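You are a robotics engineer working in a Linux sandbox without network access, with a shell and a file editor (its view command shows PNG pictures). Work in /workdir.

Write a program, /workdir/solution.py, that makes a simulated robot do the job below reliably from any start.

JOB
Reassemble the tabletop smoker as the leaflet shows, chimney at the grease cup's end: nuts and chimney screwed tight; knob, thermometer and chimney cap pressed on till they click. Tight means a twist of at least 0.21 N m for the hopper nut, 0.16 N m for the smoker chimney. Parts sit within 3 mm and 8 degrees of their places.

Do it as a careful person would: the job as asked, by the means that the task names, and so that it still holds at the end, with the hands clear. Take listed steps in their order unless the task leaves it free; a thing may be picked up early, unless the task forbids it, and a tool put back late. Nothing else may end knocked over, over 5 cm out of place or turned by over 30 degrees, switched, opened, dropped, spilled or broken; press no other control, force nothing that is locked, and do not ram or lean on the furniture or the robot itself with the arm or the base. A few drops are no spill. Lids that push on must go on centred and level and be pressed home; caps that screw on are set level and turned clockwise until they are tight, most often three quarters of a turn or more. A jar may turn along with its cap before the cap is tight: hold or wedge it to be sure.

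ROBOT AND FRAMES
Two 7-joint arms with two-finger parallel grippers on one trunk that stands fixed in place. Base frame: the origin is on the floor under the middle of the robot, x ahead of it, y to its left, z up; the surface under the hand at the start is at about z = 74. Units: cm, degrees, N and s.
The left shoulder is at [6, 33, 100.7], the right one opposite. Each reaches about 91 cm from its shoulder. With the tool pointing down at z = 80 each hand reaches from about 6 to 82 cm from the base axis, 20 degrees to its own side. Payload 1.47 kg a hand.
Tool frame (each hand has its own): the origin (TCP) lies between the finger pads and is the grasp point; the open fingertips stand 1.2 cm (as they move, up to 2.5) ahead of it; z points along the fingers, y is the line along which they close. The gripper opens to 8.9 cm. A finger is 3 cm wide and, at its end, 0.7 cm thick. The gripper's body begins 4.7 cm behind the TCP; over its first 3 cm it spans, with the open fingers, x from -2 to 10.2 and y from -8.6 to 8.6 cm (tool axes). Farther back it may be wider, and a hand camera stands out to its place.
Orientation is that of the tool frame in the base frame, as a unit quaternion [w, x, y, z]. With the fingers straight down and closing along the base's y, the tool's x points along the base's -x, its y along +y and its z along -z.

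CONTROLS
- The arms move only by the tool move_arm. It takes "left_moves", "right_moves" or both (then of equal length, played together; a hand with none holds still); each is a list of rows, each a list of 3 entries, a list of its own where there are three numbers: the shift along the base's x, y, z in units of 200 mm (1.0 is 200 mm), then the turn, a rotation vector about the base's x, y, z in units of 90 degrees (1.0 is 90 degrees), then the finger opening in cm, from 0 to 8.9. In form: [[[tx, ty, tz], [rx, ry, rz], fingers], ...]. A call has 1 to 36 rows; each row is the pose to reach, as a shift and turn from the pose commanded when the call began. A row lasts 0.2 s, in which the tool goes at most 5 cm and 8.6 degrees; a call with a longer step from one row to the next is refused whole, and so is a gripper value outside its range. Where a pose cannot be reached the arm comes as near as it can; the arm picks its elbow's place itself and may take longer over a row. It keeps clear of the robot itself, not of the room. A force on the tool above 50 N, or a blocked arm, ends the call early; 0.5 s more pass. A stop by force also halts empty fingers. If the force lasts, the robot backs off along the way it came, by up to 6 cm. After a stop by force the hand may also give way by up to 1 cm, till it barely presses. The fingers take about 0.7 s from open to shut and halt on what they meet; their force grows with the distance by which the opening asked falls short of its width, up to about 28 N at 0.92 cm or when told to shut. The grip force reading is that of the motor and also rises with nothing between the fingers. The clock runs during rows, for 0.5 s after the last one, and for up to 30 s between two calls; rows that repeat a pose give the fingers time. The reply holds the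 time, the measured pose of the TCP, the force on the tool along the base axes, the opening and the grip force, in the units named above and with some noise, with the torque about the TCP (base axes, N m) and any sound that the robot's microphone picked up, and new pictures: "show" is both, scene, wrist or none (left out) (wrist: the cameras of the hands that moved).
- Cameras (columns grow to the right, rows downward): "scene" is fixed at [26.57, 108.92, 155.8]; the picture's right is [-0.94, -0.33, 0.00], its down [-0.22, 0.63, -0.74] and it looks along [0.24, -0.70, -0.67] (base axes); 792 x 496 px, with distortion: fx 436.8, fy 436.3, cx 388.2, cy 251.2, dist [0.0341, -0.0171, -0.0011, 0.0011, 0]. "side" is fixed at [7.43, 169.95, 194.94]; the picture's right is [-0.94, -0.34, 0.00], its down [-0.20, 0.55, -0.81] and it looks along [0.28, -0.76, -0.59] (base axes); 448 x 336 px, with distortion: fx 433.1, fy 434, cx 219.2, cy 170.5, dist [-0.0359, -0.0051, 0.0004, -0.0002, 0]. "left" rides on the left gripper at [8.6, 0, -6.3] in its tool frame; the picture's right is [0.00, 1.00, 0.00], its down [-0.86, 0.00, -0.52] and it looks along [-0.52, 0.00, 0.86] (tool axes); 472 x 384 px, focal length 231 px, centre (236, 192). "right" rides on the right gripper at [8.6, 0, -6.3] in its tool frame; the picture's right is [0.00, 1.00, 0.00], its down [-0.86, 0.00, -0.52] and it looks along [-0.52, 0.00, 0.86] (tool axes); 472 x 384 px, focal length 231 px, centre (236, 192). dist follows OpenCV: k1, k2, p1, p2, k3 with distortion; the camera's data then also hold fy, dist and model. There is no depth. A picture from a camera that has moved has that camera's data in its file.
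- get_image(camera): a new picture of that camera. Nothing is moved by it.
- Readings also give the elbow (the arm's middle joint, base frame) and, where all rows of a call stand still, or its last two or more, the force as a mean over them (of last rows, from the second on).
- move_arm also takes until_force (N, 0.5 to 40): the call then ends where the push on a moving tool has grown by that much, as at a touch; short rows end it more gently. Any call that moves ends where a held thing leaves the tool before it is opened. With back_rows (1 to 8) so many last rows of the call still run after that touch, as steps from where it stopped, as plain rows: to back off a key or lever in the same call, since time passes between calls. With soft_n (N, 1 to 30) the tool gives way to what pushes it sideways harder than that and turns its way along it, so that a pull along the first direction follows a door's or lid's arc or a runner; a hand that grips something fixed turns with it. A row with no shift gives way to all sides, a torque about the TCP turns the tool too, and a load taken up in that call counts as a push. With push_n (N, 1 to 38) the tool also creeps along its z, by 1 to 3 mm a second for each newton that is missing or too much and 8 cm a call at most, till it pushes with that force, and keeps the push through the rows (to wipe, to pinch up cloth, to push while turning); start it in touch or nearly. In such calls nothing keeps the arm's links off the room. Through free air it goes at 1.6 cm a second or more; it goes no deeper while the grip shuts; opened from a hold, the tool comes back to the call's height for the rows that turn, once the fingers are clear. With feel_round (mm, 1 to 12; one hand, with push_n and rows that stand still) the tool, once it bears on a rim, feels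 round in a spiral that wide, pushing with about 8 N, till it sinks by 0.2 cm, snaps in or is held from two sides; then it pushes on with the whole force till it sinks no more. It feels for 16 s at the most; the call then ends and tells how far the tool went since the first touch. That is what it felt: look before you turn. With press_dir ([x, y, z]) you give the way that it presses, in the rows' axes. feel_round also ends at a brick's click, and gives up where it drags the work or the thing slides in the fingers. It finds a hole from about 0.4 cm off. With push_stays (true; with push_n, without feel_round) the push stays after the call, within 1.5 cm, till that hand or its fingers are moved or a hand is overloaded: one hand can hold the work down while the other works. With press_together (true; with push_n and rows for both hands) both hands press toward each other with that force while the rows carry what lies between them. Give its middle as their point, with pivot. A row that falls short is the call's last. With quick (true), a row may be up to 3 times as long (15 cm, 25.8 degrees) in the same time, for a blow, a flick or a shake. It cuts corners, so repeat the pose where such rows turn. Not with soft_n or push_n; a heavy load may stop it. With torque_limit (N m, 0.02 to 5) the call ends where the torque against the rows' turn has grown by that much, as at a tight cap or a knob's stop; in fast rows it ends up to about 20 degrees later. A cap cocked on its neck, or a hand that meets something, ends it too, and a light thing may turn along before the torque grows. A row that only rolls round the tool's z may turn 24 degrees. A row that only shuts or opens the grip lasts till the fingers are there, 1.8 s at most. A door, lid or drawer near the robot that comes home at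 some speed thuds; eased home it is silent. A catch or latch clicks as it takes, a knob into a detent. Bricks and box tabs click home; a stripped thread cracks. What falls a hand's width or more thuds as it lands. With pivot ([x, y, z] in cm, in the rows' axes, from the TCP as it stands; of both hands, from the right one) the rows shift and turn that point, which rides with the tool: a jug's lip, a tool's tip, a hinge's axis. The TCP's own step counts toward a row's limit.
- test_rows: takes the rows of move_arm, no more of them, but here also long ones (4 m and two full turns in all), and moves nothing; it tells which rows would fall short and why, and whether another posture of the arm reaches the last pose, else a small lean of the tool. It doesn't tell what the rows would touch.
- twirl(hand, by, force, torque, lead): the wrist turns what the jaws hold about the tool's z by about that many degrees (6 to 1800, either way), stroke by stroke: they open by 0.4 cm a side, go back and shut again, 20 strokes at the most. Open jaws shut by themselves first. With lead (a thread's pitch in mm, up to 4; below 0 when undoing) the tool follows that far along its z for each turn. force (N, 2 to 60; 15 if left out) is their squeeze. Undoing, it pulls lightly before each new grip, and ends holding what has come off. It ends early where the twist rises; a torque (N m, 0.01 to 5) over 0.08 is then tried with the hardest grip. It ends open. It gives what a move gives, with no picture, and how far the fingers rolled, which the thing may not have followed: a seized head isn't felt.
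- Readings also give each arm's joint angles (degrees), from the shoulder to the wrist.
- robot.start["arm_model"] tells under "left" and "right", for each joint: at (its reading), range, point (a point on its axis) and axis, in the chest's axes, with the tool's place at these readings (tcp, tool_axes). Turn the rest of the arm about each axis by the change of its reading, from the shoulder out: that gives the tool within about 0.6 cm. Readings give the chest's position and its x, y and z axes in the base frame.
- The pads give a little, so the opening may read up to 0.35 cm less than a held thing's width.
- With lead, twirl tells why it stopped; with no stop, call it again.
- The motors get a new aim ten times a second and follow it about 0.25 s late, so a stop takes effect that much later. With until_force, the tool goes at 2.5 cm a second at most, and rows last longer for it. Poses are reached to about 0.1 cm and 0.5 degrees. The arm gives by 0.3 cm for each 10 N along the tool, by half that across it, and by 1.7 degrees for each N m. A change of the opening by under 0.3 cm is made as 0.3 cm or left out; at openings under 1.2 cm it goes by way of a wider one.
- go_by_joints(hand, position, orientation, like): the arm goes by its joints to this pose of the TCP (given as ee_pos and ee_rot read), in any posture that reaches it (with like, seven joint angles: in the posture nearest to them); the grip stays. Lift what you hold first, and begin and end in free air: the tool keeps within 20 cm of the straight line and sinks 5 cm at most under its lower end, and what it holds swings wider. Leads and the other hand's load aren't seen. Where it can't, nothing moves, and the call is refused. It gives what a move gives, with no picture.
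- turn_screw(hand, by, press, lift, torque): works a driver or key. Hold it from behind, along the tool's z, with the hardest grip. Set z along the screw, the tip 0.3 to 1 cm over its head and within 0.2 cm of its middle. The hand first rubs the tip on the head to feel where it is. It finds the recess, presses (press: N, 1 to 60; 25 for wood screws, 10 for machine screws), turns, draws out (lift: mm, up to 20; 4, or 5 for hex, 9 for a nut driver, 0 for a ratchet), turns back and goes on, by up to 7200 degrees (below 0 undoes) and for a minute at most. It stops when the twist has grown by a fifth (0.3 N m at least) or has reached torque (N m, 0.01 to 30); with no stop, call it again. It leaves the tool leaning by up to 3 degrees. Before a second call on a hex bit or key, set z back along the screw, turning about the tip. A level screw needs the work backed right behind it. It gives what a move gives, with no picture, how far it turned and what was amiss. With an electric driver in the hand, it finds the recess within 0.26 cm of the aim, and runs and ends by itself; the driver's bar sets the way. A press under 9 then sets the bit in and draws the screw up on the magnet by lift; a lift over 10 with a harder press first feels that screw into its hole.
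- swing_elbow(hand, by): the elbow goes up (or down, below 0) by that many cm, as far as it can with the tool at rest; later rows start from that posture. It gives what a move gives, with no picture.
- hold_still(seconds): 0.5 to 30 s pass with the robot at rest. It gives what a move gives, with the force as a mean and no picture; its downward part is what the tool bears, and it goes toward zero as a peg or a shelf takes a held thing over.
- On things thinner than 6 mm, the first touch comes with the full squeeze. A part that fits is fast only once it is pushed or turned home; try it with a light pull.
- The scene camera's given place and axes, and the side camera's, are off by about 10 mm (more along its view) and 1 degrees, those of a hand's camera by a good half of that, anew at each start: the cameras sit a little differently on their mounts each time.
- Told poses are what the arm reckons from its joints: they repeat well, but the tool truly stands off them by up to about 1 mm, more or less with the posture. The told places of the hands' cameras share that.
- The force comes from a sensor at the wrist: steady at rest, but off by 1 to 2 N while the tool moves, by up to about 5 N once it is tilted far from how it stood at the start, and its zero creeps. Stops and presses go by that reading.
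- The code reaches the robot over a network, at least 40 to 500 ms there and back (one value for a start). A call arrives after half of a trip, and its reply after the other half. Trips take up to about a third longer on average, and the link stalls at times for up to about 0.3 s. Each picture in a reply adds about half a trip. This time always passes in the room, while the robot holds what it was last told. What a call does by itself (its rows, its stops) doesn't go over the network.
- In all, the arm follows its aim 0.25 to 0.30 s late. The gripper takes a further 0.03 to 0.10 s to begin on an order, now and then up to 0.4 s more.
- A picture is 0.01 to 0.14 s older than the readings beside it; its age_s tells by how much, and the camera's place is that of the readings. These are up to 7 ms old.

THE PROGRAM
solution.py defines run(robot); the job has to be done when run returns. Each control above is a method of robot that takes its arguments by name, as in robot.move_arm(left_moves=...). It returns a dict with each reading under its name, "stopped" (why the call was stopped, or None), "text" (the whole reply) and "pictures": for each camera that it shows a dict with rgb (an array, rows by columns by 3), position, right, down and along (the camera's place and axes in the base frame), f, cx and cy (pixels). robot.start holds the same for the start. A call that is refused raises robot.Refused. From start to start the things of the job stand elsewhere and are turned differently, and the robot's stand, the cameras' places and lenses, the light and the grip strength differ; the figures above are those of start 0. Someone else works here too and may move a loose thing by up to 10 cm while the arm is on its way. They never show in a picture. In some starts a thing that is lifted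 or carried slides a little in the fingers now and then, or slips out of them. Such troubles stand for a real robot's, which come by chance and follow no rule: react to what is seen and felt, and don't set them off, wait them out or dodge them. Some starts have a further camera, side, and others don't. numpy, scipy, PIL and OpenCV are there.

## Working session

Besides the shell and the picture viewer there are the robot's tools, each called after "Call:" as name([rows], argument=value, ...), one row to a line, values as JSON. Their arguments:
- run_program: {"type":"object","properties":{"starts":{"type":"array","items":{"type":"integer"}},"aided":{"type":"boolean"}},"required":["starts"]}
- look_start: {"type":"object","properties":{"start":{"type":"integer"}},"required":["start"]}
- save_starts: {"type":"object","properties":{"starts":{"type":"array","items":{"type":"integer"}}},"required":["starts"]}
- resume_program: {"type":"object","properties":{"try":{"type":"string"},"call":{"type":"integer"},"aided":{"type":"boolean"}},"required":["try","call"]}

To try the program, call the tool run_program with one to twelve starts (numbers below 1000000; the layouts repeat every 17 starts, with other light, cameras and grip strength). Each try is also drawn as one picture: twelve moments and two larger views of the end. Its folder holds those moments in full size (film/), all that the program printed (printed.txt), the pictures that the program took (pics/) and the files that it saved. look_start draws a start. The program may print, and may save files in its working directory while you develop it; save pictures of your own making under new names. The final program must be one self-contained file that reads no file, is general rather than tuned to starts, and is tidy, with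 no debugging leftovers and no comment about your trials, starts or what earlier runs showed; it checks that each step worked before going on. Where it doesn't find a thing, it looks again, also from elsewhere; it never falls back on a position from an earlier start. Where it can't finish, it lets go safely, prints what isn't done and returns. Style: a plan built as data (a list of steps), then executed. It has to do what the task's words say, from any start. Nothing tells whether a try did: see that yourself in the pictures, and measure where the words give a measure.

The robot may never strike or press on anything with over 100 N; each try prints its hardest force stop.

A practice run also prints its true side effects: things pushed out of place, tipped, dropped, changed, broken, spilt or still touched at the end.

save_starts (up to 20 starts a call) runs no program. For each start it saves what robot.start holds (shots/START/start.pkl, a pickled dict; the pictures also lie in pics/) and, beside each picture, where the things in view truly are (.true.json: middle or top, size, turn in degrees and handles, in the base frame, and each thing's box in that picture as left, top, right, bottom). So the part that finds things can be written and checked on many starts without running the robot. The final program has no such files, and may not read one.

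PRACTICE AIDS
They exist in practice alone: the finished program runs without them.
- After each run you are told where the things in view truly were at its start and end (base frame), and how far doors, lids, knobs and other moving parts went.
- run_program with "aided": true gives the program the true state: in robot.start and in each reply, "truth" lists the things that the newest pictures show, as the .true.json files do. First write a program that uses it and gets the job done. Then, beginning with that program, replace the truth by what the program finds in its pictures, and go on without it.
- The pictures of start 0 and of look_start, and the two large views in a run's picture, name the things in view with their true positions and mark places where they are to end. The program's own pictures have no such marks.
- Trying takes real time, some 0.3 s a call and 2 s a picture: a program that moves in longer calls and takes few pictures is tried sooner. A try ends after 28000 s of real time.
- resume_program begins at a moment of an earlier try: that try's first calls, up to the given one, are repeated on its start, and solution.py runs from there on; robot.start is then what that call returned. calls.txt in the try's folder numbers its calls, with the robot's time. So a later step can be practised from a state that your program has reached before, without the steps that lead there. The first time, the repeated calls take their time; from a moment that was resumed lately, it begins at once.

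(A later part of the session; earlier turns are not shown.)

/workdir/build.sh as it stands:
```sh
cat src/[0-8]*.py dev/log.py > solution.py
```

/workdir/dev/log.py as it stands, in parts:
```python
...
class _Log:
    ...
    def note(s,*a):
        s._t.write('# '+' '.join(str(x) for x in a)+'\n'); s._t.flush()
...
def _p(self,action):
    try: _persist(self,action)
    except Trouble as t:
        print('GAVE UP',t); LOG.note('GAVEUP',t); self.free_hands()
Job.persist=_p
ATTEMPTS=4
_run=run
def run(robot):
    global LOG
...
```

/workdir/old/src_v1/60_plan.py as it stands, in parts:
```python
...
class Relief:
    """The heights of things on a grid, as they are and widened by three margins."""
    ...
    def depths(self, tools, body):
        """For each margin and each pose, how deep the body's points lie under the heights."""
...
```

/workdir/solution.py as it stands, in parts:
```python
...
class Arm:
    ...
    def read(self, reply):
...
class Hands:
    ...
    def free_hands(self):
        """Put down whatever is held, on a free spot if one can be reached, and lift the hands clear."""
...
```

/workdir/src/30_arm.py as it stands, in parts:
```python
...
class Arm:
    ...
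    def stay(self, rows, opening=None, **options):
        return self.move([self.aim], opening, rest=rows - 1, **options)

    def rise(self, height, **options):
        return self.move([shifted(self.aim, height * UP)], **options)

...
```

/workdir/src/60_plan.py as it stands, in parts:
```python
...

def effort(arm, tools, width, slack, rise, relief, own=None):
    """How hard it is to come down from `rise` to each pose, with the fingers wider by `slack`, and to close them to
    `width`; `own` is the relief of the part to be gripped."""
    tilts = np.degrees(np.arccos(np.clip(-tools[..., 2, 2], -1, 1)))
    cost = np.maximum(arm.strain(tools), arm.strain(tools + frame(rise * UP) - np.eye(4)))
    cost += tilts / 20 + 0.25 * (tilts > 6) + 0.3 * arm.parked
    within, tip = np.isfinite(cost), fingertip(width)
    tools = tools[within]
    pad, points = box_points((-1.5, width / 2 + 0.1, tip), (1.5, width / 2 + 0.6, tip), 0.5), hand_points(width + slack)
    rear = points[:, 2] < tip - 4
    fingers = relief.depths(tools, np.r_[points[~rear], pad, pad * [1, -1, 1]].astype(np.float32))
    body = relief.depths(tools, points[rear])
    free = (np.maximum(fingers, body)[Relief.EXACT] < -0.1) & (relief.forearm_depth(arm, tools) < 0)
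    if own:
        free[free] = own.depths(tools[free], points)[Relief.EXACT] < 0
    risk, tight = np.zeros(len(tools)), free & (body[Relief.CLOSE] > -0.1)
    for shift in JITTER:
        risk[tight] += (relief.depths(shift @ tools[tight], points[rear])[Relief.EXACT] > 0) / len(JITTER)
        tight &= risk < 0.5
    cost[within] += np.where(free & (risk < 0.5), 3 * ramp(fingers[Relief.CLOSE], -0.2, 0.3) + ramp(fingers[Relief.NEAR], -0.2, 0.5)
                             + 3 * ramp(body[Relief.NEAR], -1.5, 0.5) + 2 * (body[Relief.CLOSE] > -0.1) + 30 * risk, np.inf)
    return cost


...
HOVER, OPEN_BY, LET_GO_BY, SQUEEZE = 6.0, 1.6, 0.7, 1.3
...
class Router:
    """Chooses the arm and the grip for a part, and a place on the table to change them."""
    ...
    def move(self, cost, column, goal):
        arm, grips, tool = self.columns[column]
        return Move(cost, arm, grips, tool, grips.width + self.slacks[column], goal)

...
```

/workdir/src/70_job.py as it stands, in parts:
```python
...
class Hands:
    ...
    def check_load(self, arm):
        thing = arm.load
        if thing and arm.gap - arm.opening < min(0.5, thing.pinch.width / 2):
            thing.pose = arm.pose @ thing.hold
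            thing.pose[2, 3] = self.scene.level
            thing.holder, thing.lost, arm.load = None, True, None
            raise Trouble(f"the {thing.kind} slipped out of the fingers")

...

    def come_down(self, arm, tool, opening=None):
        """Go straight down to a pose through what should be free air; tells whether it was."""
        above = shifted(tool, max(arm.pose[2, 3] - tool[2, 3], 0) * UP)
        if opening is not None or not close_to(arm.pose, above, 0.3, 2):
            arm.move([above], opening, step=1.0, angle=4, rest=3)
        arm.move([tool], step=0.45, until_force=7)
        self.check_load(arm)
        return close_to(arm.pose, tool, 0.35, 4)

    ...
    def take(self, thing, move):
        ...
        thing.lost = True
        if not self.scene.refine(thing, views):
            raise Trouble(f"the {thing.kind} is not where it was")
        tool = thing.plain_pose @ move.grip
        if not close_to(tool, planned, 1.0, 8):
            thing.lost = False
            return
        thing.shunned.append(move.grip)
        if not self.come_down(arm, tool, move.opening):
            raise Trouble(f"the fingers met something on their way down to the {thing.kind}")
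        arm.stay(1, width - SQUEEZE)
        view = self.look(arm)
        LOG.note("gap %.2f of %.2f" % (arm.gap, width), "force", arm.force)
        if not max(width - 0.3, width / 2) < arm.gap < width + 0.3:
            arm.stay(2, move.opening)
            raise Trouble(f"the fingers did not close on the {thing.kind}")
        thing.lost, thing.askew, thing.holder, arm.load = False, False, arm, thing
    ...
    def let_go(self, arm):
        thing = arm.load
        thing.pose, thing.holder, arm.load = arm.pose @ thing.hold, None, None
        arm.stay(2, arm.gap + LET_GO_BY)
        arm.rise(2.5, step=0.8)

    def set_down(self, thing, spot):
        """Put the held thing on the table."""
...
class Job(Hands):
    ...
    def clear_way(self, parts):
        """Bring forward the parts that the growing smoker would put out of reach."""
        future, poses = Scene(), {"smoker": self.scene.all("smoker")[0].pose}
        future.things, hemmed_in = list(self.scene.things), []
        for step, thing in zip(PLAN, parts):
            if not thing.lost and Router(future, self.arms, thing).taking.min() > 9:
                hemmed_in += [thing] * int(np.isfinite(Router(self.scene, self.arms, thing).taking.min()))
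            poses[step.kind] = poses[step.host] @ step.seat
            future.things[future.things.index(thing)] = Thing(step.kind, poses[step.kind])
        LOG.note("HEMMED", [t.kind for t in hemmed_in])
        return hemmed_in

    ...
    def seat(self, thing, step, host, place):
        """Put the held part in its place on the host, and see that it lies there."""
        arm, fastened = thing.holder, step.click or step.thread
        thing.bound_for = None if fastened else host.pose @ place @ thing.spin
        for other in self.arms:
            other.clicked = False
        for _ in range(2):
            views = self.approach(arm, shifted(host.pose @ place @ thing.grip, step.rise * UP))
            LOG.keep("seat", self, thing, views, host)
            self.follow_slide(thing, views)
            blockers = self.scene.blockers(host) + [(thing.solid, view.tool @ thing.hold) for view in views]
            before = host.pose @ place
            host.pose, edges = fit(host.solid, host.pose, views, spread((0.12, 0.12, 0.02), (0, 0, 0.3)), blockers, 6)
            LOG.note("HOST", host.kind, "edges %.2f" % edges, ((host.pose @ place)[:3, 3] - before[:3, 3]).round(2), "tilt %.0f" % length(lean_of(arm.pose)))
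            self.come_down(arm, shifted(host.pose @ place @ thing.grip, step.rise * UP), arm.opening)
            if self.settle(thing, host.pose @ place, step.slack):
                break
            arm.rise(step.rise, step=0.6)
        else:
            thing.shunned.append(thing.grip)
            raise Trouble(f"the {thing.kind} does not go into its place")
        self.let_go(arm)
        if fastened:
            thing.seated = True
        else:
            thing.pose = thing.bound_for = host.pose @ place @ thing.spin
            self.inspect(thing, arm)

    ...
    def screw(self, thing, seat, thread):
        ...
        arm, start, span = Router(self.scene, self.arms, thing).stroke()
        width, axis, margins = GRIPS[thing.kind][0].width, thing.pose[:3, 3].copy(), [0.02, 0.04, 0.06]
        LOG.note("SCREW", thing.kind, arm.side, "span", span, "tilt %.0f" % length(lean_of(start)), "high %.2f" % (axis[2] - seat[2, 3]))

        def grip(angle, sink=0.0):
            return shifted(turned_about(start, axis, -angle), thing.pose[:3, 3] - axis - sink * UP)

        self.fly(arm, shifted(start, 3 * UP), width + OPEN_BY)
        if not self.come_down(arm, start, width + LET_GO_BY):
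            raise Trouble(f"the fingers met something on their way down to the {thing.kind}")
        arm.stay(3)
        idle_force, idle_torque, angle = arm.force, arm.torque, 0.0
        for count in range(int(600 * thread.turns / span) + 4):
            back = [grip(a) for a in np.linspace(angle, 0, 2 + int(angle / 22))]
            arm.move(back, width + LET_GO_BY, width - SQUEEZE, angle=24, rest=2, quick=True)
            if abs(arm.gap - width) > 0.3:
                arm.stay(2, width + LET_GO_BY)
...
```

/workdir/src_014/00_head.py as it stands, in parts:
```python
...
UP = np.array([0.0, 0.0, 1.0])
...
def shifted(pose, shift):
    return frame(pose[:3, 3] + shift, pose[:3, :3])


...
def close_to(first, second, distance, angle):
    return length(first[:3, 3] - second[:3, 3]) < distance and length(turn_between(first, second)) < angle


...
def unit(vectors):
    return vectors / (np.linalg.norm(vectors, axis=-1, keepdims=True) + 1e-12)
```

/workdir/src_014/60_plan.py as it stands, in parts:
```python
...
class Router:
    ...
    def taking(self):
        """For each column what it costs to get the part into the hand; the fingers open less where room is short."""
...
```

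```bash
cd /workdir && python - <<'EOF'
from tools.ed import *
sub('60_plan.py','''def effort(arm, tools, width''','''def withdrawn(tools):
    """The poses moved up, square to the line along which the fingers close, till the pads are off the part."""
    result, closing = tools.copy(), tools[..., :3, 1]
    result[..., :3, 3] += 2.5 * unit(UP - closing * closing[..., 2:])
    return result


def effort(arm, tools, width''')
sub('60_plan.py','''        free[free] = own.depths(tools[free], points)[Relief.EXACT] < 0
''','''        entries = np.where(np.abs(tools[:, 2:3, 1:2]) > 0.33, withdrawn(tools), tools)
        free[free] = np.maximum(own.depths(entries[free], points), own.depths(tools[free], points[rear]))[Relief.EXACT] < 0
''')
sub('70_job.py','''    def come_down(self, arm, tool, opening=None):
        """Go straight down to a pose through what should be free air; tells whether it was."""
        above = shifted(tool, max(arm.pose[2, 3] - tool[2, 3], 0) * UP)
''','''    def come_down(self, arm, *tools, opening=None):
        """Go straight down to a pose, and on to further ones, through what should be free air; tells whether it was."""
        above = shifted(tools[0], max(arm.pose[2, 3] - tools[0][2, 3], 0) * UP)
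''')
sub('70_job.py','''        arm.move([tool], step=0.45, until_force=7)
        self.check_load(arm)
        return close_to(arm.pose, tool, 0.35, 4)''','''        arm.move(tools, step=0.45, until_force=7)
        self.check_load(arm)
        return close_to(arm.pose, tools[-1], 0.35, 4)''')
sub('70_job.py','self.come_down(arm, tool, move.opening)','self.come_down(arm, withdrawn(tool), tool, opening=move.opening)')
sub('70_job.py','step.rise * UP), arm.opening)','step.rise * UP), opening=arm.opening)')
sub('70_job.py','self.come_down(arm, start, width + LET_GO_BY)','self.come_down(arm, start, opening=width + LET_GO_BY)')
sub('70_job.py','''        arm.stay(2, arm.gap + LET_GO_BY)
        arm.rise(2.5, step=0.8)

    def set_down''','''        arm.stay(2, arm.gap + LET_GO_BY)
        arm.move([withdrawn(arm.aim)], step=0.8)

    def set_down''')
sub('70_job.py','''            if not thing.lost and Router(future, self.arms, thing).taking.min() > 9:
                hemmed_in += [thing] * int(np.isfinite(Router(self.scene, self.arms, thing).taking.min()))
''','''            later = 0 if thing.lost else Router(future, self.arms, thing).taking.min()
            if later > 7 and Router(self.scene, self.arms, thing).taking.min() + 2 < later:
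                hemmed_in.append(thing)
''')
EOF
export OMP_NUM_THREADS=1 OPENBLAS_NUM_THREADS=1; (python -m dev.plan 34 36 37 39 40 41 1 4 > /tmp/a.txt 2>&1 & python -m dev.plan 42 45 46 47 49 50 9 10 14 > /tmp/b.txt 2>&1; wait); cat /tmp/a.txt /tmp/b.txt | cut -c1-420
```

```text
34 9s nut:r14(4)Sr35~100 grate:r35(6) hood:l38(11) thermometer:l20(8) chimney:l60/30(8)l(8)
36 11s FWD thermometer l12(13)->[40. 27.] auger:r3/8(3) nut:r25(5)Sr35~100 grate:r30(8) grate:r52(8) hood:l58(18) chimney:l60/30(8)l(8) cap:l8(2)Pl14
37 11s FWD thermometer l30(18)->[48. 41.] nut:r20(4)Sr35~110 grate:r35(6) grate:r46(9) hood:l47(15)l(15) thermometer:l(2)Pl20 chimney:l40/50(8)l(8) cap:l(2)Pl20
39 6s auger:r4/0(2) grate:r14(5) thermometer:l8(6)
40 8s fan:r20(6) hood:l11(7) chimney:l30/60(9)l(9)
41 7s fan:l20(5) grate:r30(6) hood:l14(7) chimney:l40/50(10)l(10)
1 8s grate:r20(6) hood:l20(8) chimney:l60/30(7)l(7)
4 9s hood:l14(7) thermometer:l25(7) chimney:l60/30(8)l(8)
42 13s FWD thermometer l2(5)->[34. 31.] hood:l20(9) chimney:l60/30(7)l(7)
45 10s FWD thermometer l14(4)->[46. 31.] hood:l21(9) chimney:l60/30(7)l(7)
46 9s FWD thermometer r35(8)->[ 48. -49.] fan:r25(5) nut:r35(6)Sr40~80 grate:r46(7) grate:r40(17)l30(17) hood:l46(16) thermometer:r35(5)Pl20 chimney:l60/30(8)l(8) cap:l14(3)Pl25
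47 8s auger:r7/14(4) grate:r25(7) hood:l11(6) chimney:l50/40(9)l(9)
49 9s hood:l20(9) thermometer:r14(7) chimney:l40/50(9)l(9)
50 11s FWD grate r58(10)->[ 84. -39.] FWD thermometer r30(9)->[48. -1.] nut:r14(3)Sr30~100 grate:r52(8) grate:r30(6) hood:l36(12)l(12) thermometer:r(3)Pr14 chimney:l60/30(7)l(7) cap:l(2)Pl20
9 13s hood:l8(5) thermometer:r18(11) chimney:l40/50(8)l(8)
10 7s grate:r25(6) hood:l11(6) chimney:l60/30(7)l(7)
14 7s plate:l(5) chimney:l40/50(9)l(9)
```

```bash
cd /workdir && python - <<'EOF'
s=open('dev/log.py').read()
s=s.replace("""        print('GAVE UP',t); LOG.note('GAVEUP',t); self.free_hands()
""","""        print('GAVE UP',t); LOG.note('GAVEUP',t); self.free_hands()
    except Exception:
        import traceback
        print('CRASH',traceback.format_exc()[-900:]); LOG.note('CRASH',traceback.format_exc()[-900:]); self.free_hands()
""")
open('dev/log.py','w').write(s)
EOF
sh build.sh; python -m pyflakes solution.py 2>&1 | head; python -c "import ast;ast.parse(open('/workdir/solution.py').read())"; cp -r src src_017
```

```text
python3.13: No module named pyflakes
```

Call:
run_program(starts=[34,36,37,39,40,41,42,45,46,47,49,50])

```text
start 34: the program ran to its end; ended at 2924 s after 1137 calls; force stops 0; side effects: mini hood on the floor; picture: runs/017_start34/film.png
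truly, at the start (base frame, cm): pellet auger middle [47.4, -35.0, 75.2], turned 153.0 degrees; auger motor middle [38.9, 5.6, 76.3], turned -162.0 degrees; draft fan middle [34.5, 31.6, 76.8], turned -61.0 degrees; small pellet hopper middle [55.1, -21.6, 78.5], turned -97.0 degrees; hopper guard middle [60.6, -43.6, 75.2], turned 112.0 degrees; hopper cover middle [40.2, -46.1, 75.5], turned 168.0 degrees; fire pot middle [35.1, 40.3, 75.8], turned -143.0 degrees; burn plate middle [37.4, 24.5, 76.0], turned -95.0 degrees; heat baffle middle [36.5, 51.9, 77.1], turned -176.0 degrees; small drip pan middle [53.0, 56.6, 74.9], turned -86.0 degrees; half grate middle [78.4, -22.4, 75.2], turned -89.0 degrees; half grate middle [84.3, -40.6, 75.2], turned -60.0 degrees; grease cup middle [43.5, 14.3, 76.4], turned 67.0 degrees; smoker hood middle [87.6, 59.6, 79.5], turned 59.0 degrees; control knob middle [51.9, -45.6, 74.9], turned 175.0 degrees; hopper nut middle [38.8, -26.6, 74.7], turned -100.0 degrees
truly, at the end (base frame, cm): pellet auger middle [60.0, -0.5, 79.9], turned -90.0 degrees; auger motor middle [60.0, -9.3, 83.3], turned -90.0 degrees; draft fan middle [68.2, -9.3, 83.8], turned -90.0 degrees; small pellet hopper middle [60.0, -0.5, 85.9], turned -90.0 degrees; hopper guard middle [60.1, -0.6, 88.7], turned 90.0 degrees; hopper cover middle [60.0, -0.6, 91.4], turned -90.0 degrees; fire pot middle [59.9, 19.1, 78.8], turned -178.0 degrees; burn plate middle [60.1, 19.1, 79.4], turned -142.0 degrees; heat baffle middle [60.2, 19.0, 80.1], turned 90.0 degrees; small drip pan middle [60.1, 18.9, 84.5], turned 90.0 degrees; half grate middle [59.9, 12.6, 86.8], turned -90.0 degrees; half grate middle [59.9, 25.4, 86.8], turned -90.0 degrees; grease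 cup middle [60.0, 35.7, 79.2], turned -63.0 degrees; smoker hood middle [39.7, 23.3, 4.4], turned -69.0 degrees; control knob middle [52.7, -9.3, 81.9], turned -135.0 degrees; hopper nut middle [69.2, -0.5, 89.2], turned -151.0 degrees
Trying again: the hood slipped out of the fingers.
Trying again: the hood is not to be found.
Trying again: the hood is not to be found.
GAVE UP the hood is not to be found
Trying again: no arm gets a hold of the thermometer.
Trying again: no arm gets a hold of the thermometer.
Trying again: no arm gets a hold of the thermometer.
GAVE UP no arm gets a hold of the thermometer
Trying again: no arm gets a hold of the chimney.
Trying again: no arm gets a hold of the chimney.
Trying again: no arm gets a hold of the chimney.
GAVE UP no arm gets a hold of the chimney
The smoker is assembled.
real 5249 cpu 755

start 36: the program ran to its end; ended at 1409 s after 686 calls; force stops 0; side effects: none; picture: runs/017_start36/film.png
truly, at the start (base frame, cm): pellet auger middle [46.0, -10.7, 75.6], turned 1.0 degrees; auger motor middle [49.6, -2.3, 76.3], turned 27.0 degrees; draft fan middle [44.0, -22.2, 76.8], turned -77.0 degrees; small pellet hopper middle [58.6, -21.5, 78.5], turned -94.0 degrees; hopper guard middle [65.5, -40.0, 75.2], turned 118.0 degrees; hopper cover middle [44.2, -37.9, 75.5], turned 99.0 degrees; fire pot middle [47.2, 32.9, 75.8], turned 73.0 degrees; burn plate middle [37.8, 12.7, 76.0], turned 72.0 degrees; heat baffle middle [44.8, 47.7, 77.1], turned 85.0 degrees; small drip pan middle [62.8, 55.2, 74.9], turned -79.0 degrees; half grate middle [80.9, -23.6, 75.2], turned -90.0 degrees; half grate middle [85.1, -42.6, 75.2], turned 5.0 degrees; grease cup middle [47.2, 24.2, 76.4],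 turned -173.0 degrees; smoker hood middle [93.1, 52.4, 79.5], turned -162.0 degrees; control knob middle [42.7, 4.8, 74.9], turned 53.0 degrees; hopper nut middle [38.4, -21.1, 74.7], turned -3.0 degrees
truly, at the end (base frame, cm): pellet auger middle [65.0, -0.4, 79.9], turned 90.0 degrees; auger motor middle [65.1, -9.3, 83.3], turned 90.0 degrees; draft fan middle [73.2, -9.3, 83.8], turned -90.0 degrees; small pellet hopper middle [65.0, -0.4, 85.9], turned -90.0 degrees; hopper guard middle [65.0, -0.3, 88.7], turned 90.0 degrees; hopper cover middle [65.0, -0.4, 91.4], turned 90.0 degrees; fire pot middle [65.0, 19.1, 78.8], turned 24.0 degrees; burn plate middle [65.0, 19.1, 79.4], turned 59.0 degrees; heat baffle middle [65.2, 19.2, 80.1], turned -90.0 degrees; small drip pan middle [65.0, 19.2, 84.5], turned 90.0 degrees; half grate middle [65.0, 12.8, 86.8], turned -90.0 degrees; half grate middle [65.0, 25.5, 86.8], turned 90.0 degrees; grease cup middle [65.0, 35.8, 79.2], turned 157.0 degrees; smoker hood middle [65.0, 19.1, 92.3], turned -90.0 degrees; control knob middle [57.7, -9.3, 81.9], turned 63.0 degrees; hopper nut middle [74.2, -0.5, 89.2], turned -56.0 degrees
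Trying again: the thermometer is not where it was.
The smoker is assembled.
real 2873 cpu 93

start 37: the program ran to its end; ended at 1467 s after 730 calls; force stops 0; side effects: none; picture: runs/017_start37/film.png
truly, at the start (base frame, cm): pellet auger middle [44.2, -19.3, 75.6], turned -20.0 degrees; auger motor middle [39.8, 9.3, 76.3], turned -150.0 degrees; draft fan middle [47.3, -7.8, 76.8], turned 153.0 degrees; small pellet hopper middle [59.9, -32.7, 78.5], turned -98.0 degrees; hopper guard middle [63.0, -48.5, 75.2], turned -79.0 degrees; hopper cover middle [46.6, -56.4, 75.5], turned -8.0 degrees; fire pot middle [46.4, 31.0, 75.8], turned -110.0 degrees; burn plate middle [42.8, 18.9, 76.0], turned 113.0 degrees; heat baffle middle [60.5, 36.3, 77.1], turned 85.0 degrees; small drip pan middle [62.8, 57.1, 74.9], turned -89.0 degrees; half grate middle [89.9, -30.9, 75.2], turned -74.0 degrees; half grate middle [84.5, -52.0, 75.2], turned -45.0 degrees; grease cup middle [50.1, 10.3, 76.4], turned 81.0 degrees; smoker hood middle [92.7, 46.8, 79.5], turned -157.0 degrees; control knob middle [41.2, -46.0, 74.9], turned -90.0 degrees; hopper nut middle [44.8, -33.9, 74.7], turned -14.0 degrees
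truly, at the end (base frame, cm): pellet auger middle [65.0, -10.4, 79.9], turned 90.0 degrees; auger motor middle [65.0, -19.4, 83.3], turned -91.0 degrees; draft fan middle [73.3, -19.3, 83.8], turned 90.0 degrees; small pellet hopper middle [64.9, -10.6, 85.9], turned -90.0 degrees; hopper cover middle [65.0, -10.7, 91.4], turned 90.0 degrees; fire pot middle [65.0, 9.1, 78.8], turned -140.0 degrees; burn plate middle [65.0, 9.1, 79.4], turned 67.0 degrees; heat baffle middle [65.1, 9.0, 80.1], turned 90.0 degrees; small drip pan middle [65.0, 9.1, 84.5], turned 90.0 degrees; half grate middle [65.1, 2.6, 86.8], turned -90.0 degrees; half grate middle [65.0, 15.2, 86.8], turned 90.0 degrees; grease cup middle [65.1, 25.8, 79.2], turned 11.0 degrees; smoker hood middle [65.0, 8.8, 92.3], turned -90.0 degrees; control knob middle [57.7, -19.3, 81.9], turned -42.0 degrees; hopper nut middle [55.8, -10.5, 89.2], turned -6.0 degrees; hopper nut middle [74.2, -10.5, 89.2], turned 125.0 degrees
Trying again: the fingers did not close on the baffle.
Trying again: the chimney slipped out of the fingers.
The smoker is assembled.
real 3053 cpu 104

start 39: the program ran to its end; ended at 1401 s after 632 calls; force stops 0; side effects: none; picture: runs/017_start39/film.png
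truly, at the start (base frame, cm): pellet auger middle [31.6, -7.5, 75.5], turned 57.0 degrees; auger motor middle [33.6, 9.4, 76.3], turned -74.0 degrees; draft fan middle [26.1, 7.0, 76.8], turned 100.0 degrees; small pellet hopper middle [42.9, -21.8, 78.5], turned -86.0 degrees; hopper guard middle [53.0, -41.8, 75.2], turned -84.0 degrees; hopper cover middle [30.7, -38.1, 75.5], turned 129.0 degrees; fire pot middle [27.5, 34.6, 75.8], turned -51.0 degrees; burn plate middle [22.9, 17.4, 76.0], turned -90.0 degrees; heat baffle middle [28.3, 50.7, 77.1], turned -90.0 degrees; small drip pan middle [47.9, 57.4, 74.9], turned -92.0 degrees; half grate middle [66.3, -23.3, 75.2], turned -101.0 degrees; half grate middle [75.1, -42.8, 75.2], turned -59.0 degrees; grease cup middle [33.4, 24.1, 76.4], turned -88.0 degrees; smoker hood middle [74.5, 57.9, 79.5], turned 47.0 degrees; control knob middle [43.0, -33.8, 74.9], turned -142.0 degrees; hopper nut middle [22.6, -11.5, 74.7], turned 174.0 degrees
truly, at the end (base frame, cm): pellet auger middle [50.0, -0.5, 79.9], turned 90.0 degrees; auger motor middle [50.0, -9.2, 83.3], turned 90.0 degrees; draft fan middle [58.2, -9.4, 83.8], turned 90.0 degrees; small pellet hopper middle [49.9, -0.5, 85.9], turned -90.0 degrees; hopper guard middle [50.0, -0.4, 88.7], turned -90.0 degrees; hopper cover middle [50.0, -0.4, 91.4], turned 91.0 degrees; fire pot middle [50.0, 19.1, 78.8], turned -157.0 degrees; burn plate middle [50.0, 19.1, 79.4], turned -102.0 degrees; heat baffle middle [50.0, 18.8, 80.1], turned 90.0 degrees; small drip pan middle [50.0, 19.1, 84.5], turned 90.0 degrees; half grate middle [50.0, 25.4, 86.8], turned -90.0 degrees; half grate middle [50.1, 12.7, 86.8], turned -90.0 degrees; grease cup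 middle [49.9, 35.7, 79.2], turned 143.0 degrees; smoker hood middle [49.9, 18.9, 92.3], turned -90.0 degrees; control knob middle [42.7, -9.3, 81.9], turned -51.0 degrees; hopper nut middle [40.8, -0.5, 89.2], turned 163.0 degrees
The smoker is assembled.
real 2981 cpu 82

start 40: the program ran to its end; ended at 1422 s after 664 calls; force stops 0; side effects: none; picture: runs/017_start40/film.png
truly, at the start (base frame, cm): pellet auger middle [33.7, -6.9, 75.2], turned -22.0 degrees; auger motor middle [38.1, 3.1, 76.3], turned -70.0 degrees; draft fan middle [39.4, 17.3, 76.8], turned 111.0 degrees; small pellet hopper middle [48.2, -30.9, 78.5], turned -95.0 degrees; hopper guard middle [52.8, -50.5, 75.2], turned -81.0 degrees; hopper cover middle [41.0, -46.7, 75.5], turned -92.0 degrees; fire pot middle [36.7, 28.3, 75.8], turned -61.0 degrees; burn plate middle [28.2, 11.5, 76.0], turned -24.0 degrees; heat baffle middle [35.5, 40.1, 77.1], turned -89.0 degrees; small drip pan middle [53.4, 44.7, 74.9], turned -87.0 degrees; half grate middle [71.2, -32.5, 75.2], turned -90.0 degrees; half grate middle [72.0, -50.7, 75.2], turned 124.0 degrees; grease cup middle [35.0, 10.5, 76.4], turned -90.0 degrees; smoker hood middle [79.6, 51.3, 79.5], turned 160.0 degrees; control knob middle [35.5, -56.3, 74.9], turned 10.0 degrees; hopper nut middle [30.1, -43.5, 74.7], turned -88.0 degrees
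truly, at the end (base frame, cm): pellet auger middle [55.0, -10.5, 79.9], turned 90.0 degrees; auger motor middle [55.1, -19.4, 83.3], turned -90.0 degrees; draft fan middle [63.2, -19.3, 83.8], turned 90.0 degrees; small pellet hopper middle [55.1, -10.5, 85.9], turned -90.0 degrees; hopper guard middle [55.1, -10.5, 88.7], turned -90.0 degrees; hopper cover middle [55.2, -10.6, 91.4], turned -90.0 degrees; fire pot middle [55.0, 9.0, 78.8], turned -153.0 degrees; burn plate middle [55.1, 8.9, 79.4], turned -35.0 degrees; heat baffle middle [55.1, 9.0, 80.1], turned 90.0 degrees; small drip pan middle [55.0, 9.2, 84.5], turned 90.0 degrees; half grate middle [55.0, 15.2, 86.8], turned -90.0 degrees; half grate middle [55.0, 2.6, 86.8], turned 90.0 degrees; grease cup middle [55.1, 25.8, 79.2], turned -140.0 degrees; smoker hood middle [55.1, 9.0, 92.3], turned -90.0 degrees; control knob middle [47.7, -19.3, 81.9], turned 58.0 degrees; hopper nut middle [45.8, -10.5, 89.2], turned -61.0 degrees
The smoker is assembled.
real 2939 cpu 118

start 41: the program ran to its end; ended at 1457 s after 648 calls; force stops 0; side effects: none; picture: runs/017_start41/film.png
truly, at the start (base frame, cm): pellet auger middle [33.5, -13.5, 76.0], turned -90.0 degrees; auger motor middle [35.9, 2.6, 76.3], turned -43.0 degrees; draft fan middle [39.0, 32.4, 76.8], turned -19.0 degrees; small pellet hopper middle [49.7, -26.6, 78.5], turned -97.0 degrees; hopper guard middle [56.9, -51.1, 75.2], turned -135.0 degrees; hopper cover middle [44.4, -42.7, 75.5], turned -89.0 degrees; fire pot middle [29.5, 28.8, 75.8], turned 48.0 degrees; burn plate middle [39.9, -13.6, 76.0], turned 95.0 degrees; heat baffle middle [34.9, 42.0, 77.1], turned -91.0 degrees; small drip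 pan middle [54.6, 52.7, 74.9], turned -88.0 degrees; half grate middle [76.3, -28.2, 75.2], turned -97.0 degrees; half grate middle [82.4, -47.7, 75.2], turned -19.0 degrees; grease cup middle [37.4, 15.7, 76.4], turned 157.0 degrees; smoker hood middle [80.1, 47.9, 79.5], turned -177.0 degrees; control knob middle [38.1, -52.5, 74.9], turned -78.0 degrees; hopper nut middle [29.8, -22.3, 74.7], turned 133.0 degrees
truly, at the end (base frame, cm): pellet auger middle [55.0, -5.5, 79.9], turned -90.0 degrees; auger motor middle [55.1, -14.3, 83.3], turned 90.0 degrees; draft fan middle [63.3, -14.3, 83.8], turned -90.0 degrees; small pellet hopper middle [54.9, -5.5, 85.9], turned -90.0 degrees; hopper guard middle [55.0, -5.5, 88.7], turned -90.0 degrees; hopper cover middle [55.1, -5.5, 91.4], turned -90.0 degrees; fire pot middle [55.0, 13.9, 78.8], turned 118.0 degrees; burn plate middle [55.0, 13.9, 79.4], turned 168.0 degrees; heat baffle middle [55.1, 13.8, 80.1], turned 90.0 degrees; small drip pan middle [55.1, 14.0, 84.5], turned 90.0 degrees; half grate middle [55.1, 7.5, 86.8], turned -90.0 degrees; half grate middle [55.0, 20.3, 86.8], turned 90.0 degrees; grease cup middle [55.1, 30.8, 79.2], turned 127.0 degrees; smoker hood middle [54.9, 13.9, 92.3], turned -90.0 degrees; control knob middle [47.7, -14.3, 81.9], turned 7.0 degrees; hopper nut middle [64.2, -5.5, 89.2], turned 121.0 degrees
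Trying again: the cap is not where it was.
The smoker is assembled.
real 2904 cpu 90

start 42: the program ran to its end; ended at 1452 s after 687 calls; force stops 0; side effects: none; picture: runs/017_start42/film.png
truly, at the start (base frame, cm): pellet auger middle [35.1, -10.7, 75.5], turned 175.0 degrees; auger motor middle [37.8, 1.0, 76.3], turned -56.0 degrees; draft fan middle [44.6, -17.4, 76.8], turned -11.0 degrees; small pellet hopper middle [53.5, -27.0, 78.5], turned -90.0 degrees; hopper guard middle [61.6, -40.8, 75.2], turned 89.0 degrees; hopper cover middle [49.4, -41.5, 75.5], turned -65.0 degrees; fire pot middle [40.8, 29.8, 75.8], turned 94.0 degrees; burn plate middle [31.3, 14.6, 76.0], turned 71.0 degrees; heat baffle middle [39.1, 44.0, 77.1], turned 14.0 degrees; small drip pan middle [57.7, 50.3, 74.9], turned -82.0 degrees; half grate middle [77.6, -26.7, 75.2], turned -94.0 degrees; half grate middle [80.1, -46.0, 75.2], turned -40.0 degrees; grease cup middle [39.7, 20.6, 76.4], turned -107.0 degrees; smoker hood middle [84.2, 49.8, 79.5], turned -173.0 degrees; control knob middle [50.0, -55.4, 74.9], turned -96.0 degrees; hopper nut middle [35.1, -27.0, 74.7], turned -42.0 degrees
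truly, at the end (base frame, cm): pellet auger middle [60.0, -5.5, 79.9], turned -90.0 degrees; auger motor middle [60.0, -14.3, 83.3], turned -90.0 degrees; draft fan middle [68.2, -14.3, 83.8], turned 90.0 degrees; small pellet hopper middle [60.0, -5.5, 85.9], turned -90.0 degrees; hopper guard middle [60.1, -5.4, 88.7], turned 90.0 degrees; hopper cover middle [60.1, -5.5, 91.4], turned -90.0 degrees; fire pot middle [60.1, 14.1, 78.8], turned 64.0 degrees; heat baffle middle [60.0, 13.9, 80.1], turned -90.0 degrees; small drip pan middle [59.8, 14.4, 84.5], turned 90.0 degrees; half grate middle [60.0, 7.7, 86.8], turned -90.0 degrees; half grate middle [59.9, 20.4, 86.8], turned -90.0 degrees; grease cup middle [60.0, 30.7, 79.2], turned -177.0 degrees; smoker hood middle [59.9, 14.1, 92.3], turned -90.0 degrees; control knob middle [52.7, -14.3, 81.9], turned -25.0 degrees; hopper nut middle [69.2, -5.5, 89.2], turned -68.0 degrees; hopper nut middle [50.8, -5.5, 89.2], turned -74.0 degrees
Trying again: the fingers met something on their way down to the thermometer.
The smoker is assembled.
real 2989 cpu 109

start 45: the program ran to its end; ended at 1620 s after 778 calls; force stops 0; side effects: none; picture: runs/017_start45/film.png
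truly, at the start (base frame, cm): pellet auger middle [32.4, -9.7, 75.2], turned 70.0 degrees; auger motor middle [43.2, -0.8, 76.3], turned 93.0 degrees; draft fan middle [31.6, 4.4, 76.8], turned -104.0 degrees; small pellet hopper middle [52.8, -30.3, 78.5], turned -91.0 degrees; hopper guard middle [61.1, -54.5, 75.2], turned -68.0 degrees; hopper cover middle [46.9, -50.5, 75.5], turned -86.0 degrees; fire pot middle [39.3, 25.9, 75.8], turned 160.0 degrees; burn plate middle [37.8, 16.6, 76.0], turned 62.0 degrees; heat baffle middle [36.9, 39.5, 77.1], turned -91.0 degrees; small drip pan middle [58.0, 43.2, 74.9], turned -90.0 degrees; half grate middle [74.8, -34.8, 75.2], turned -88.0 degrees; half grate middle [80.7, -51.1, 75.2], turned -92.0 degrees; grease cup middle [39.8, 7.3, 76.4], turned -14.0 degrees; smoker hood middle [83.5, 50.5, 79.5], turned -55.0 degrees; control knob middle [43.5, -11.4, 74.9], turned 123.0 degrees; hopper nut middle [37.7, -30.0, 74.7], turned -130.0 degrees
truly, at the end (base frame, cm): pellet auger middle [60.0, -10.4, 79.9], turned 90.0 degrees; auger motor middle [60.0, -19.3, 83.3], turned 90.0 degrees; draft fan middle [68.2, -19.2, 83.8], turned -90.0 degrees; small pellet hopper middle [60.0, -10.6, 85.9], turned -90.0 degrees; hopper guard middle [60.1, -10.5, 88.7], turned -90.0 degrees; hopper cover middle [60.1, -10.6, 91.4], turned -90.0 degrees; fire pot middle [60.0, 8.9, 78.8], turned 150.0 degrees; burn plate middle [60.0, 8.9, 79.4], turned 26.0 degrees; heat baffle middle [59.9, 9.0, 80.1], turned 90.0 degrees; small drip pan middle [60.6, 9.0, 84.4], turned 90.0 degrees; half grate middle [60.1, 15.5, 86.8], turned -90.0 degrees; half grate middle [59.9, 2.9, 86.7], turned -89.0 degrees; grease cup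 middle [60.0, 25.8, 79.2], turned 136.0 degrees; smoker hood middle [59.9, 8.9, 92.4], turned -90.0 degrees; control knob middle [52.7, -19.3, 81.9], turned 152.0 degrees; hopper nut middle [50.8, -10.5, 89.2], turned -121.0 degrees
Trying again: the fingers met something on their way down to the thermometer.
Trying again: the motor slipped out of the fingers.
Trying again: the hood does not go into its place.
The smoker is assembled.
real 3389 cpu 111

start 46: the program ran to its end; ended at 1549 s after 720 calls; force stops 0; side effects: none; picture: runs/017_start46/film.png
truly, at the start (base frame, cm): pellet auger middle [43.8, 12.9, 75.2], turned -98.0 degrees; auger motor middle [53.2, 13.4, 76.3], turned -154.0 degrees; draft fan middle [53.0, 5.5, 76.8], turned -103.0 degrees; small pellet hopper middle [65.6, -21.9, 78.5], turned -90.0 degrees; hopper guard middle [74.2, -40.4, 75.2], turned -69.0 degrees; hopper cover middle [58.0, -42.0, 75.5], turned 103.0 degrees; fire pot middle [54.1, 34.7, 75.8], turned -72.0 degrees; burn plate middle [44.4, 33.2, 76.0], turned 1.0 degrees; heat baffle middle [60.7, 74.9, 77.1], turned -178.0 degrees; small drip pan middle [62.1, 55.0, 74.9], turned -94.0 degrees; half grate middle [90.1, -22.0, 75.2], turned -90.0 degrees; half grate middle [91.3, -41.0, 75.2], turned 70.0 degrees; grease cup middle [52.6, 26.7, 76.4], turned -109.0 degrees; smoker hood middle [89.1, 57.5, 79.5], turned -74.0 degrees; control knob middle [45.2, -42.4, 74.9], turned -119.0 degrees; hopper nut middle [46.0, -23.4, 74.7], turned 144.0 degrees
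truly, at the end (base frame, cm): auger motor middle [69.9, -9.4, 83.3], turned -90.0 degrees; draft fan middle [78.3, -9.3, 83.8], turned -90.0 degrees; small pellet hopper middle [70.1, -0.5, 85.9], turned -90.0 degrees; hopper guard middle [70.1, -0.5, 88.7], turned -90.0 degrees; hopper cover middle [70.2, -0.5, 91.4], turned 90.0 degrees; fire pot middle [69.9, 19.0, 78.8], turned -105.0 degrees; burn plate middle [70.0, 18.9, 79.4], turned -66.0 degrees; heat baffle middle [70.1, 19.0, 80.1], turned 90.0 degrees; small drip pan middle [70.1, 19.2, 84.5], turned 90.0 degrees; half grate middle [70.0, 12.5, 86.8], turned -90.0 degrees; half grate middle [70.0, 25.3, 86.8], turned 90.0 degrees; grease cup middle [70.1, 35.7, 79.2], turned -160.0 degrees; smoker hood middle [70.0, 18.9, 92.3], turned -89.0 degrees; control knob middle [62.7, -9.3, 81.9], turned -48.0 degrees; hopper nut middle [60.8, -0.5, 89.2], turned 132.0 degrees; hopper nut middle [79.2, -0.5, 89.2], turned 32.0 degrees
Trying again: the fingers met something on their way down to the chimney.
Trying again: the fingers met something on their way down to the chimney.
Trying again: the fingers met something on their way down to the chimney.
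GAVE UP the fingers met something on their way down to the chimney
The smoker is assembled.
real 3236 cpu 90

start 47: the program ran to its end; ended at 2005 s after 867 calls; force stops 0; side effects: none; picture: runs/017_start47/film.png
truly, at the start (base frame, cm): pellet auger middle [26.1, -14.3, 75.7], turned 174.0 degrees; auger motor middle [25.2, 9.0, 76.3], turned -98.0 degrees; draft fan middle [23.0, 21.3, 76.8], turned 58.0 degrees; small pellet hopper middle [42.0, -23.0, 78.5], turned -90.0 degrees; hopper guard middle [54.6, -38.1, 75.2], turned -167.0 degrees; hopper cover middle [39.2, -41.0, 75.5], turned -113.0 degrees; fire pot middle [22.7, 39.1, 75.8], turned 163.0 degrees; burn plate middle [28.9, 28.9, 76.0], turned 102.0 degrees; heat baffle middle [28.6, 54.1, 77.1], turned -78.0 degrees; small drip pan middle [46.4, 58.7, 74.9], turned -95.0 degrees; half grate middle [71.3, -20.5, 75.2], turned -180.0 degrees; half grate middle [75.4, -42.2, 75.2], turned 173.0 degrees; grease cup middle [34.1, 12.9, 76.4], turned -88.0 degrees; smoker hood middle [77.9, 56.6, 79.5], turned 37.0 degrees; control knob middle [28.4, -48.3, 74.9], turned -49.0 degrees; hopper nut middle [23.8, -21.3, 74.7], turned 166.0 degrees
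truly, at the end (base frame, cm): auger motor middle [50.0, -9.4, 83.3], turned -90.0 degrees; draft fan middle [58.2, -9.3, 83.8], turned 90.0 degrees; small pellet hopper middle [49.9, -0.4, 85.9], turned -90.0 degrees; hopper guard middle [49.9, -0.4, 88.7], turned -90.0 degrees; hopper cover middle [50.1, -0.4, 91.4], turned -90.0 degrees; fire pot middle [50.0, 18.9, 78.8], turned 3.0 degrees; burn plate middle [50.1, 18.9, 79.4], turned 72.0 degrees; heat baffle middle [50.1, 19.0, 80.1], turned 89.0 degrees; small drip pan middle [50.1, 19.1, 84.5], turned 90.0 degrees; half grate middle [50.2, 25.3, 86.8], turned 90.0 degrees; grease cup middle [50.1, 35.7, 79.2], turned 143.0 degrees; smoker hood middle [50.1, 19.0, 92.3], turned -90.0 degrees; control knob middle [42.7, -9.3, 81.9], turned 16.0 degrees; hopper nut middle [40.8, -0.5, 89.2], turned 133.0 degrees; hopper nut middle [59.2, -0.5, 89.2], turned 99.0 degrees; smoker chimney middle [51.4, 28.2, 97.8], turned -25.0 degrees
Trying again: the cover slipped out of the fingers.
Trying again: the pot slipped out of the fingers.
Trying again: the fingers did not close on the thermometer.
Trying again: no arm gets a hold of the thermometer.
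Trying again: no arm gets a hold of the thermometer.
GAVE UP no arm gets a hold of the thermometer
The smoker is assembled.
real 3814 cpu 341

start 49: the program ran to its end; ended at 1540 s after 673 calls; force stops 0; side effects: none; picture: runs/017_start49/film.png
truly, at the start (base frame, cm): pellet auger middle [32.3, -19.9, 75.6], turned -133.0 degrees; auger motor middle [36.4, 18.9, 76.3], turned 64.0 degrees; draft fan middle [39.7, 2.6, 76.8], turned 171.0 degrees; small pellet hopper middle [50.1, -30.7, 78.5], turned -91.0 degrees; hopper guard middle [54.4, -47.9, 75.2], turned -87.0 degrees; hopper cover middle [38.8, -47.1, 75.5], turned 145.0 degrees; fire pot middle [37.2, 33.4, 75.8], turned 25.0 degrees; burn plate middle [39.0, -5.3, 76.0], turned 128.0 degrees; heat baffle middle [39.3, 48.9, 77.1], turned -89.0 degrees; small drip pan middle [59.0, 54.8, 74.9], turned -90.0 degrees; half grate middle [72.6, -37.0, 75.2], turned -104.0 degrees; half grate middle [76.0, -55.4, 75.2], turned 87.0 degrees; grease cup middle [31.6, 4.5, 76.4], turned 29.0 degrees; smoker hood middle [84.4, 42.5, 79.5], turned -60.0 degrees; control knob middle [31.9, -58.1, 74.9], turned -118.0 degrees; hopper nut middle [29.1, -31.0, 74.7], turned 100.0 degrees
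truly, at the end (base frame, cm): pellet auger middle [55.0, -10.6, 79.9], turned -90.0 degrees; auger motor middle [55.1, -19.3, 83.3], turned 90.0 degrees; draft fan middle [63.2, -19.4, 83.8], turned -90.0 degrees; small pellet hopper middle [55.1, -10.5, 85.9], turned -90.0 degrees; hopper guard middle [55.2, -10.5, 88.7], turned -90.0 degrees; hopper cover middle [55.2, -10.6, 91.4], turned -90.0 degrees; fire pot middle [55.0, 9.1, 78.8], turned -1.0 degrees; burn plate middle [55.0, 9.1, 79.4], turned 179.0 degrees; heat baffle middle [55.1, 9.1, 80.1], turned 90.0 degrees; small drip pan middle [55.1, 9.3, 84.5], turned 90.0 degrees; half grate middle [55.0, 2.7, 86.8], turned -90.0 degrees; half grate middle [55.0, 15.4, 86.8], turned 90.0 degrees; grease cup middle [55.1, 25.7, 79.2], turned 146.0 degrees; smoker hood middle [55.2, 9.1, 92.3], turned -90.0 degrees; control knob middle [47.7, -19.3, 81.9], turned -86.0 degrees; hopper nut middle [45.8, -10.5, 89.2], turned 108.0 degrees
Trying again: the cup slipped out of the fingers.
The smoker is assembled.
real 3093 cpu 84

start 50: the program ran to its end; ended at 4567 s after 1778 calls; force stops 0; side effects: none; picture: runs/017_start50/film.png
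truly, at the start (base frame, cm): pellet auger middle [43.5, -23.5, 76.0], turned -90.0 degrees; auger motor middle [43.5, -9.8, 76.3], turned -39.0 degrees; draft fan middle [40.0, 15.3, 76.8], turned -155.0 degrees; small pellet hopper middle [59.9, -38.7, 78.5], turned -89.0 degrees; hopper guard middle [67.4, -55.2, 75.2], turned -68.0 degrees; hopper cover middle [51.0, -55.5, 75.5], turned -171.0 degrees; fire pot middle [48.6, 22.1, 75.8], turned 24.0 degrees; burn plate middle [39.1, 3.7, 76.0], turned 169.0 degrees; heat baffle middle [43.8, 36.0, 77.1], turned -91.0 degrees; small drip pan middle [60.0, 41.0, 74.9], turned -90.0 degrees; half grate middle [92.8, -38.1, 75.2], turned -118.0 degrees; half grate middle [86.5, -58.6, 75.2], turned 110.0 degrees; grease cup middle [48.0, 12.6, 76.4], turned -42.0 degrees; smoker hood middle [87.3, 45.1, 79.5], turned 39.0 degrees; control knob middle [38.3, -61.0, 74.9], turned 37.0 degrees; hopper nut middle [42.4, -36.3, 74.7], turned -78.0 degrees
truly, at the end (base frame, cm): pellet auger middle [65.0, -15.4, 79.9], turned -90.0 degrees; auger motor middle [43.5, -9.8, 76.3], turned -39.0 degrees; draft fan middle [40.0, 15.3, 76.8], turned -155.0 degrees; small pellet hopper middle [65.0, -15.5, 85.9], turned -90.0 degrees; hopper guard middle [65.0, -15.6, 88.7], turned -90.0 degrees; hopper cover middle [65.0, -15.4, 91.4], turned -90.0 degrees; fire pot middle [48.6, 22.1, 75.8], turned 24.0 degrees; burn plate middle [39.1, 3.7, 76.0], turned 169.0 degrees; heat baffle middle [65.0, 4.1, 80.1], turned 90.0 degrees; small drip pan middle [60.0, 41.0, 74.9], turned -90.0 degrees; half grate middle [65.0, 10.4, 86.8], turned 90.0 degrees; half grate middle [65.0, -2.3, 86.8], turned 90.0 degrees; grease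 cup middle [48.0, 12.6, 76.4], turned -42.0 degrees; smoker hood middle [65.0, 4.2, 92.3], turned -90.0 degrees; control knob middle [57.7, -24.3, 81.9], turned 129.0 degrees; hopper nut middle [55.8, -15.5, 89.2], turned -7.0 degrees
Trying again: the fan is not where it was.
Trying again: no arm gets a hold of the fan.
Trying again: the fingers met something on their way down to the fan.
GAVE UP the fingers did not close on the fan
Trying again: the motor is not where it was.
Trying again: the motor is not to be found.
Trying again: the motor is not to be found.
GAVE UP the motor is not to be found
Trying again: the cup is not where it was.
Trying again: the cup is not where it was.
Trying again: the cup is not where it was.
GAVE UP no arm gets a hold of the cup
Trying again: no arm gets a hold of the pot.
Trying again: the pot is not where it was.
Trying again: the pot is not where it was.
GAVE UP the pot is not where it was
Trying again: no arm gets a hold of the plate.
Trying again: the fingers met something on their way down to the plate.
Trying again: no arm gets a hold of the plate.
GAVE UP no arm gets a hold of the plate
Trying again: no arm gets a hold of the pan.
Trying again: no arm gets a hold of the pan.
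Trying again: no arm gets a hold of the pan.
GAVE UP no arm gets a hold of the pan
The smoker is assembled.
real 8167 cpu 1221
```

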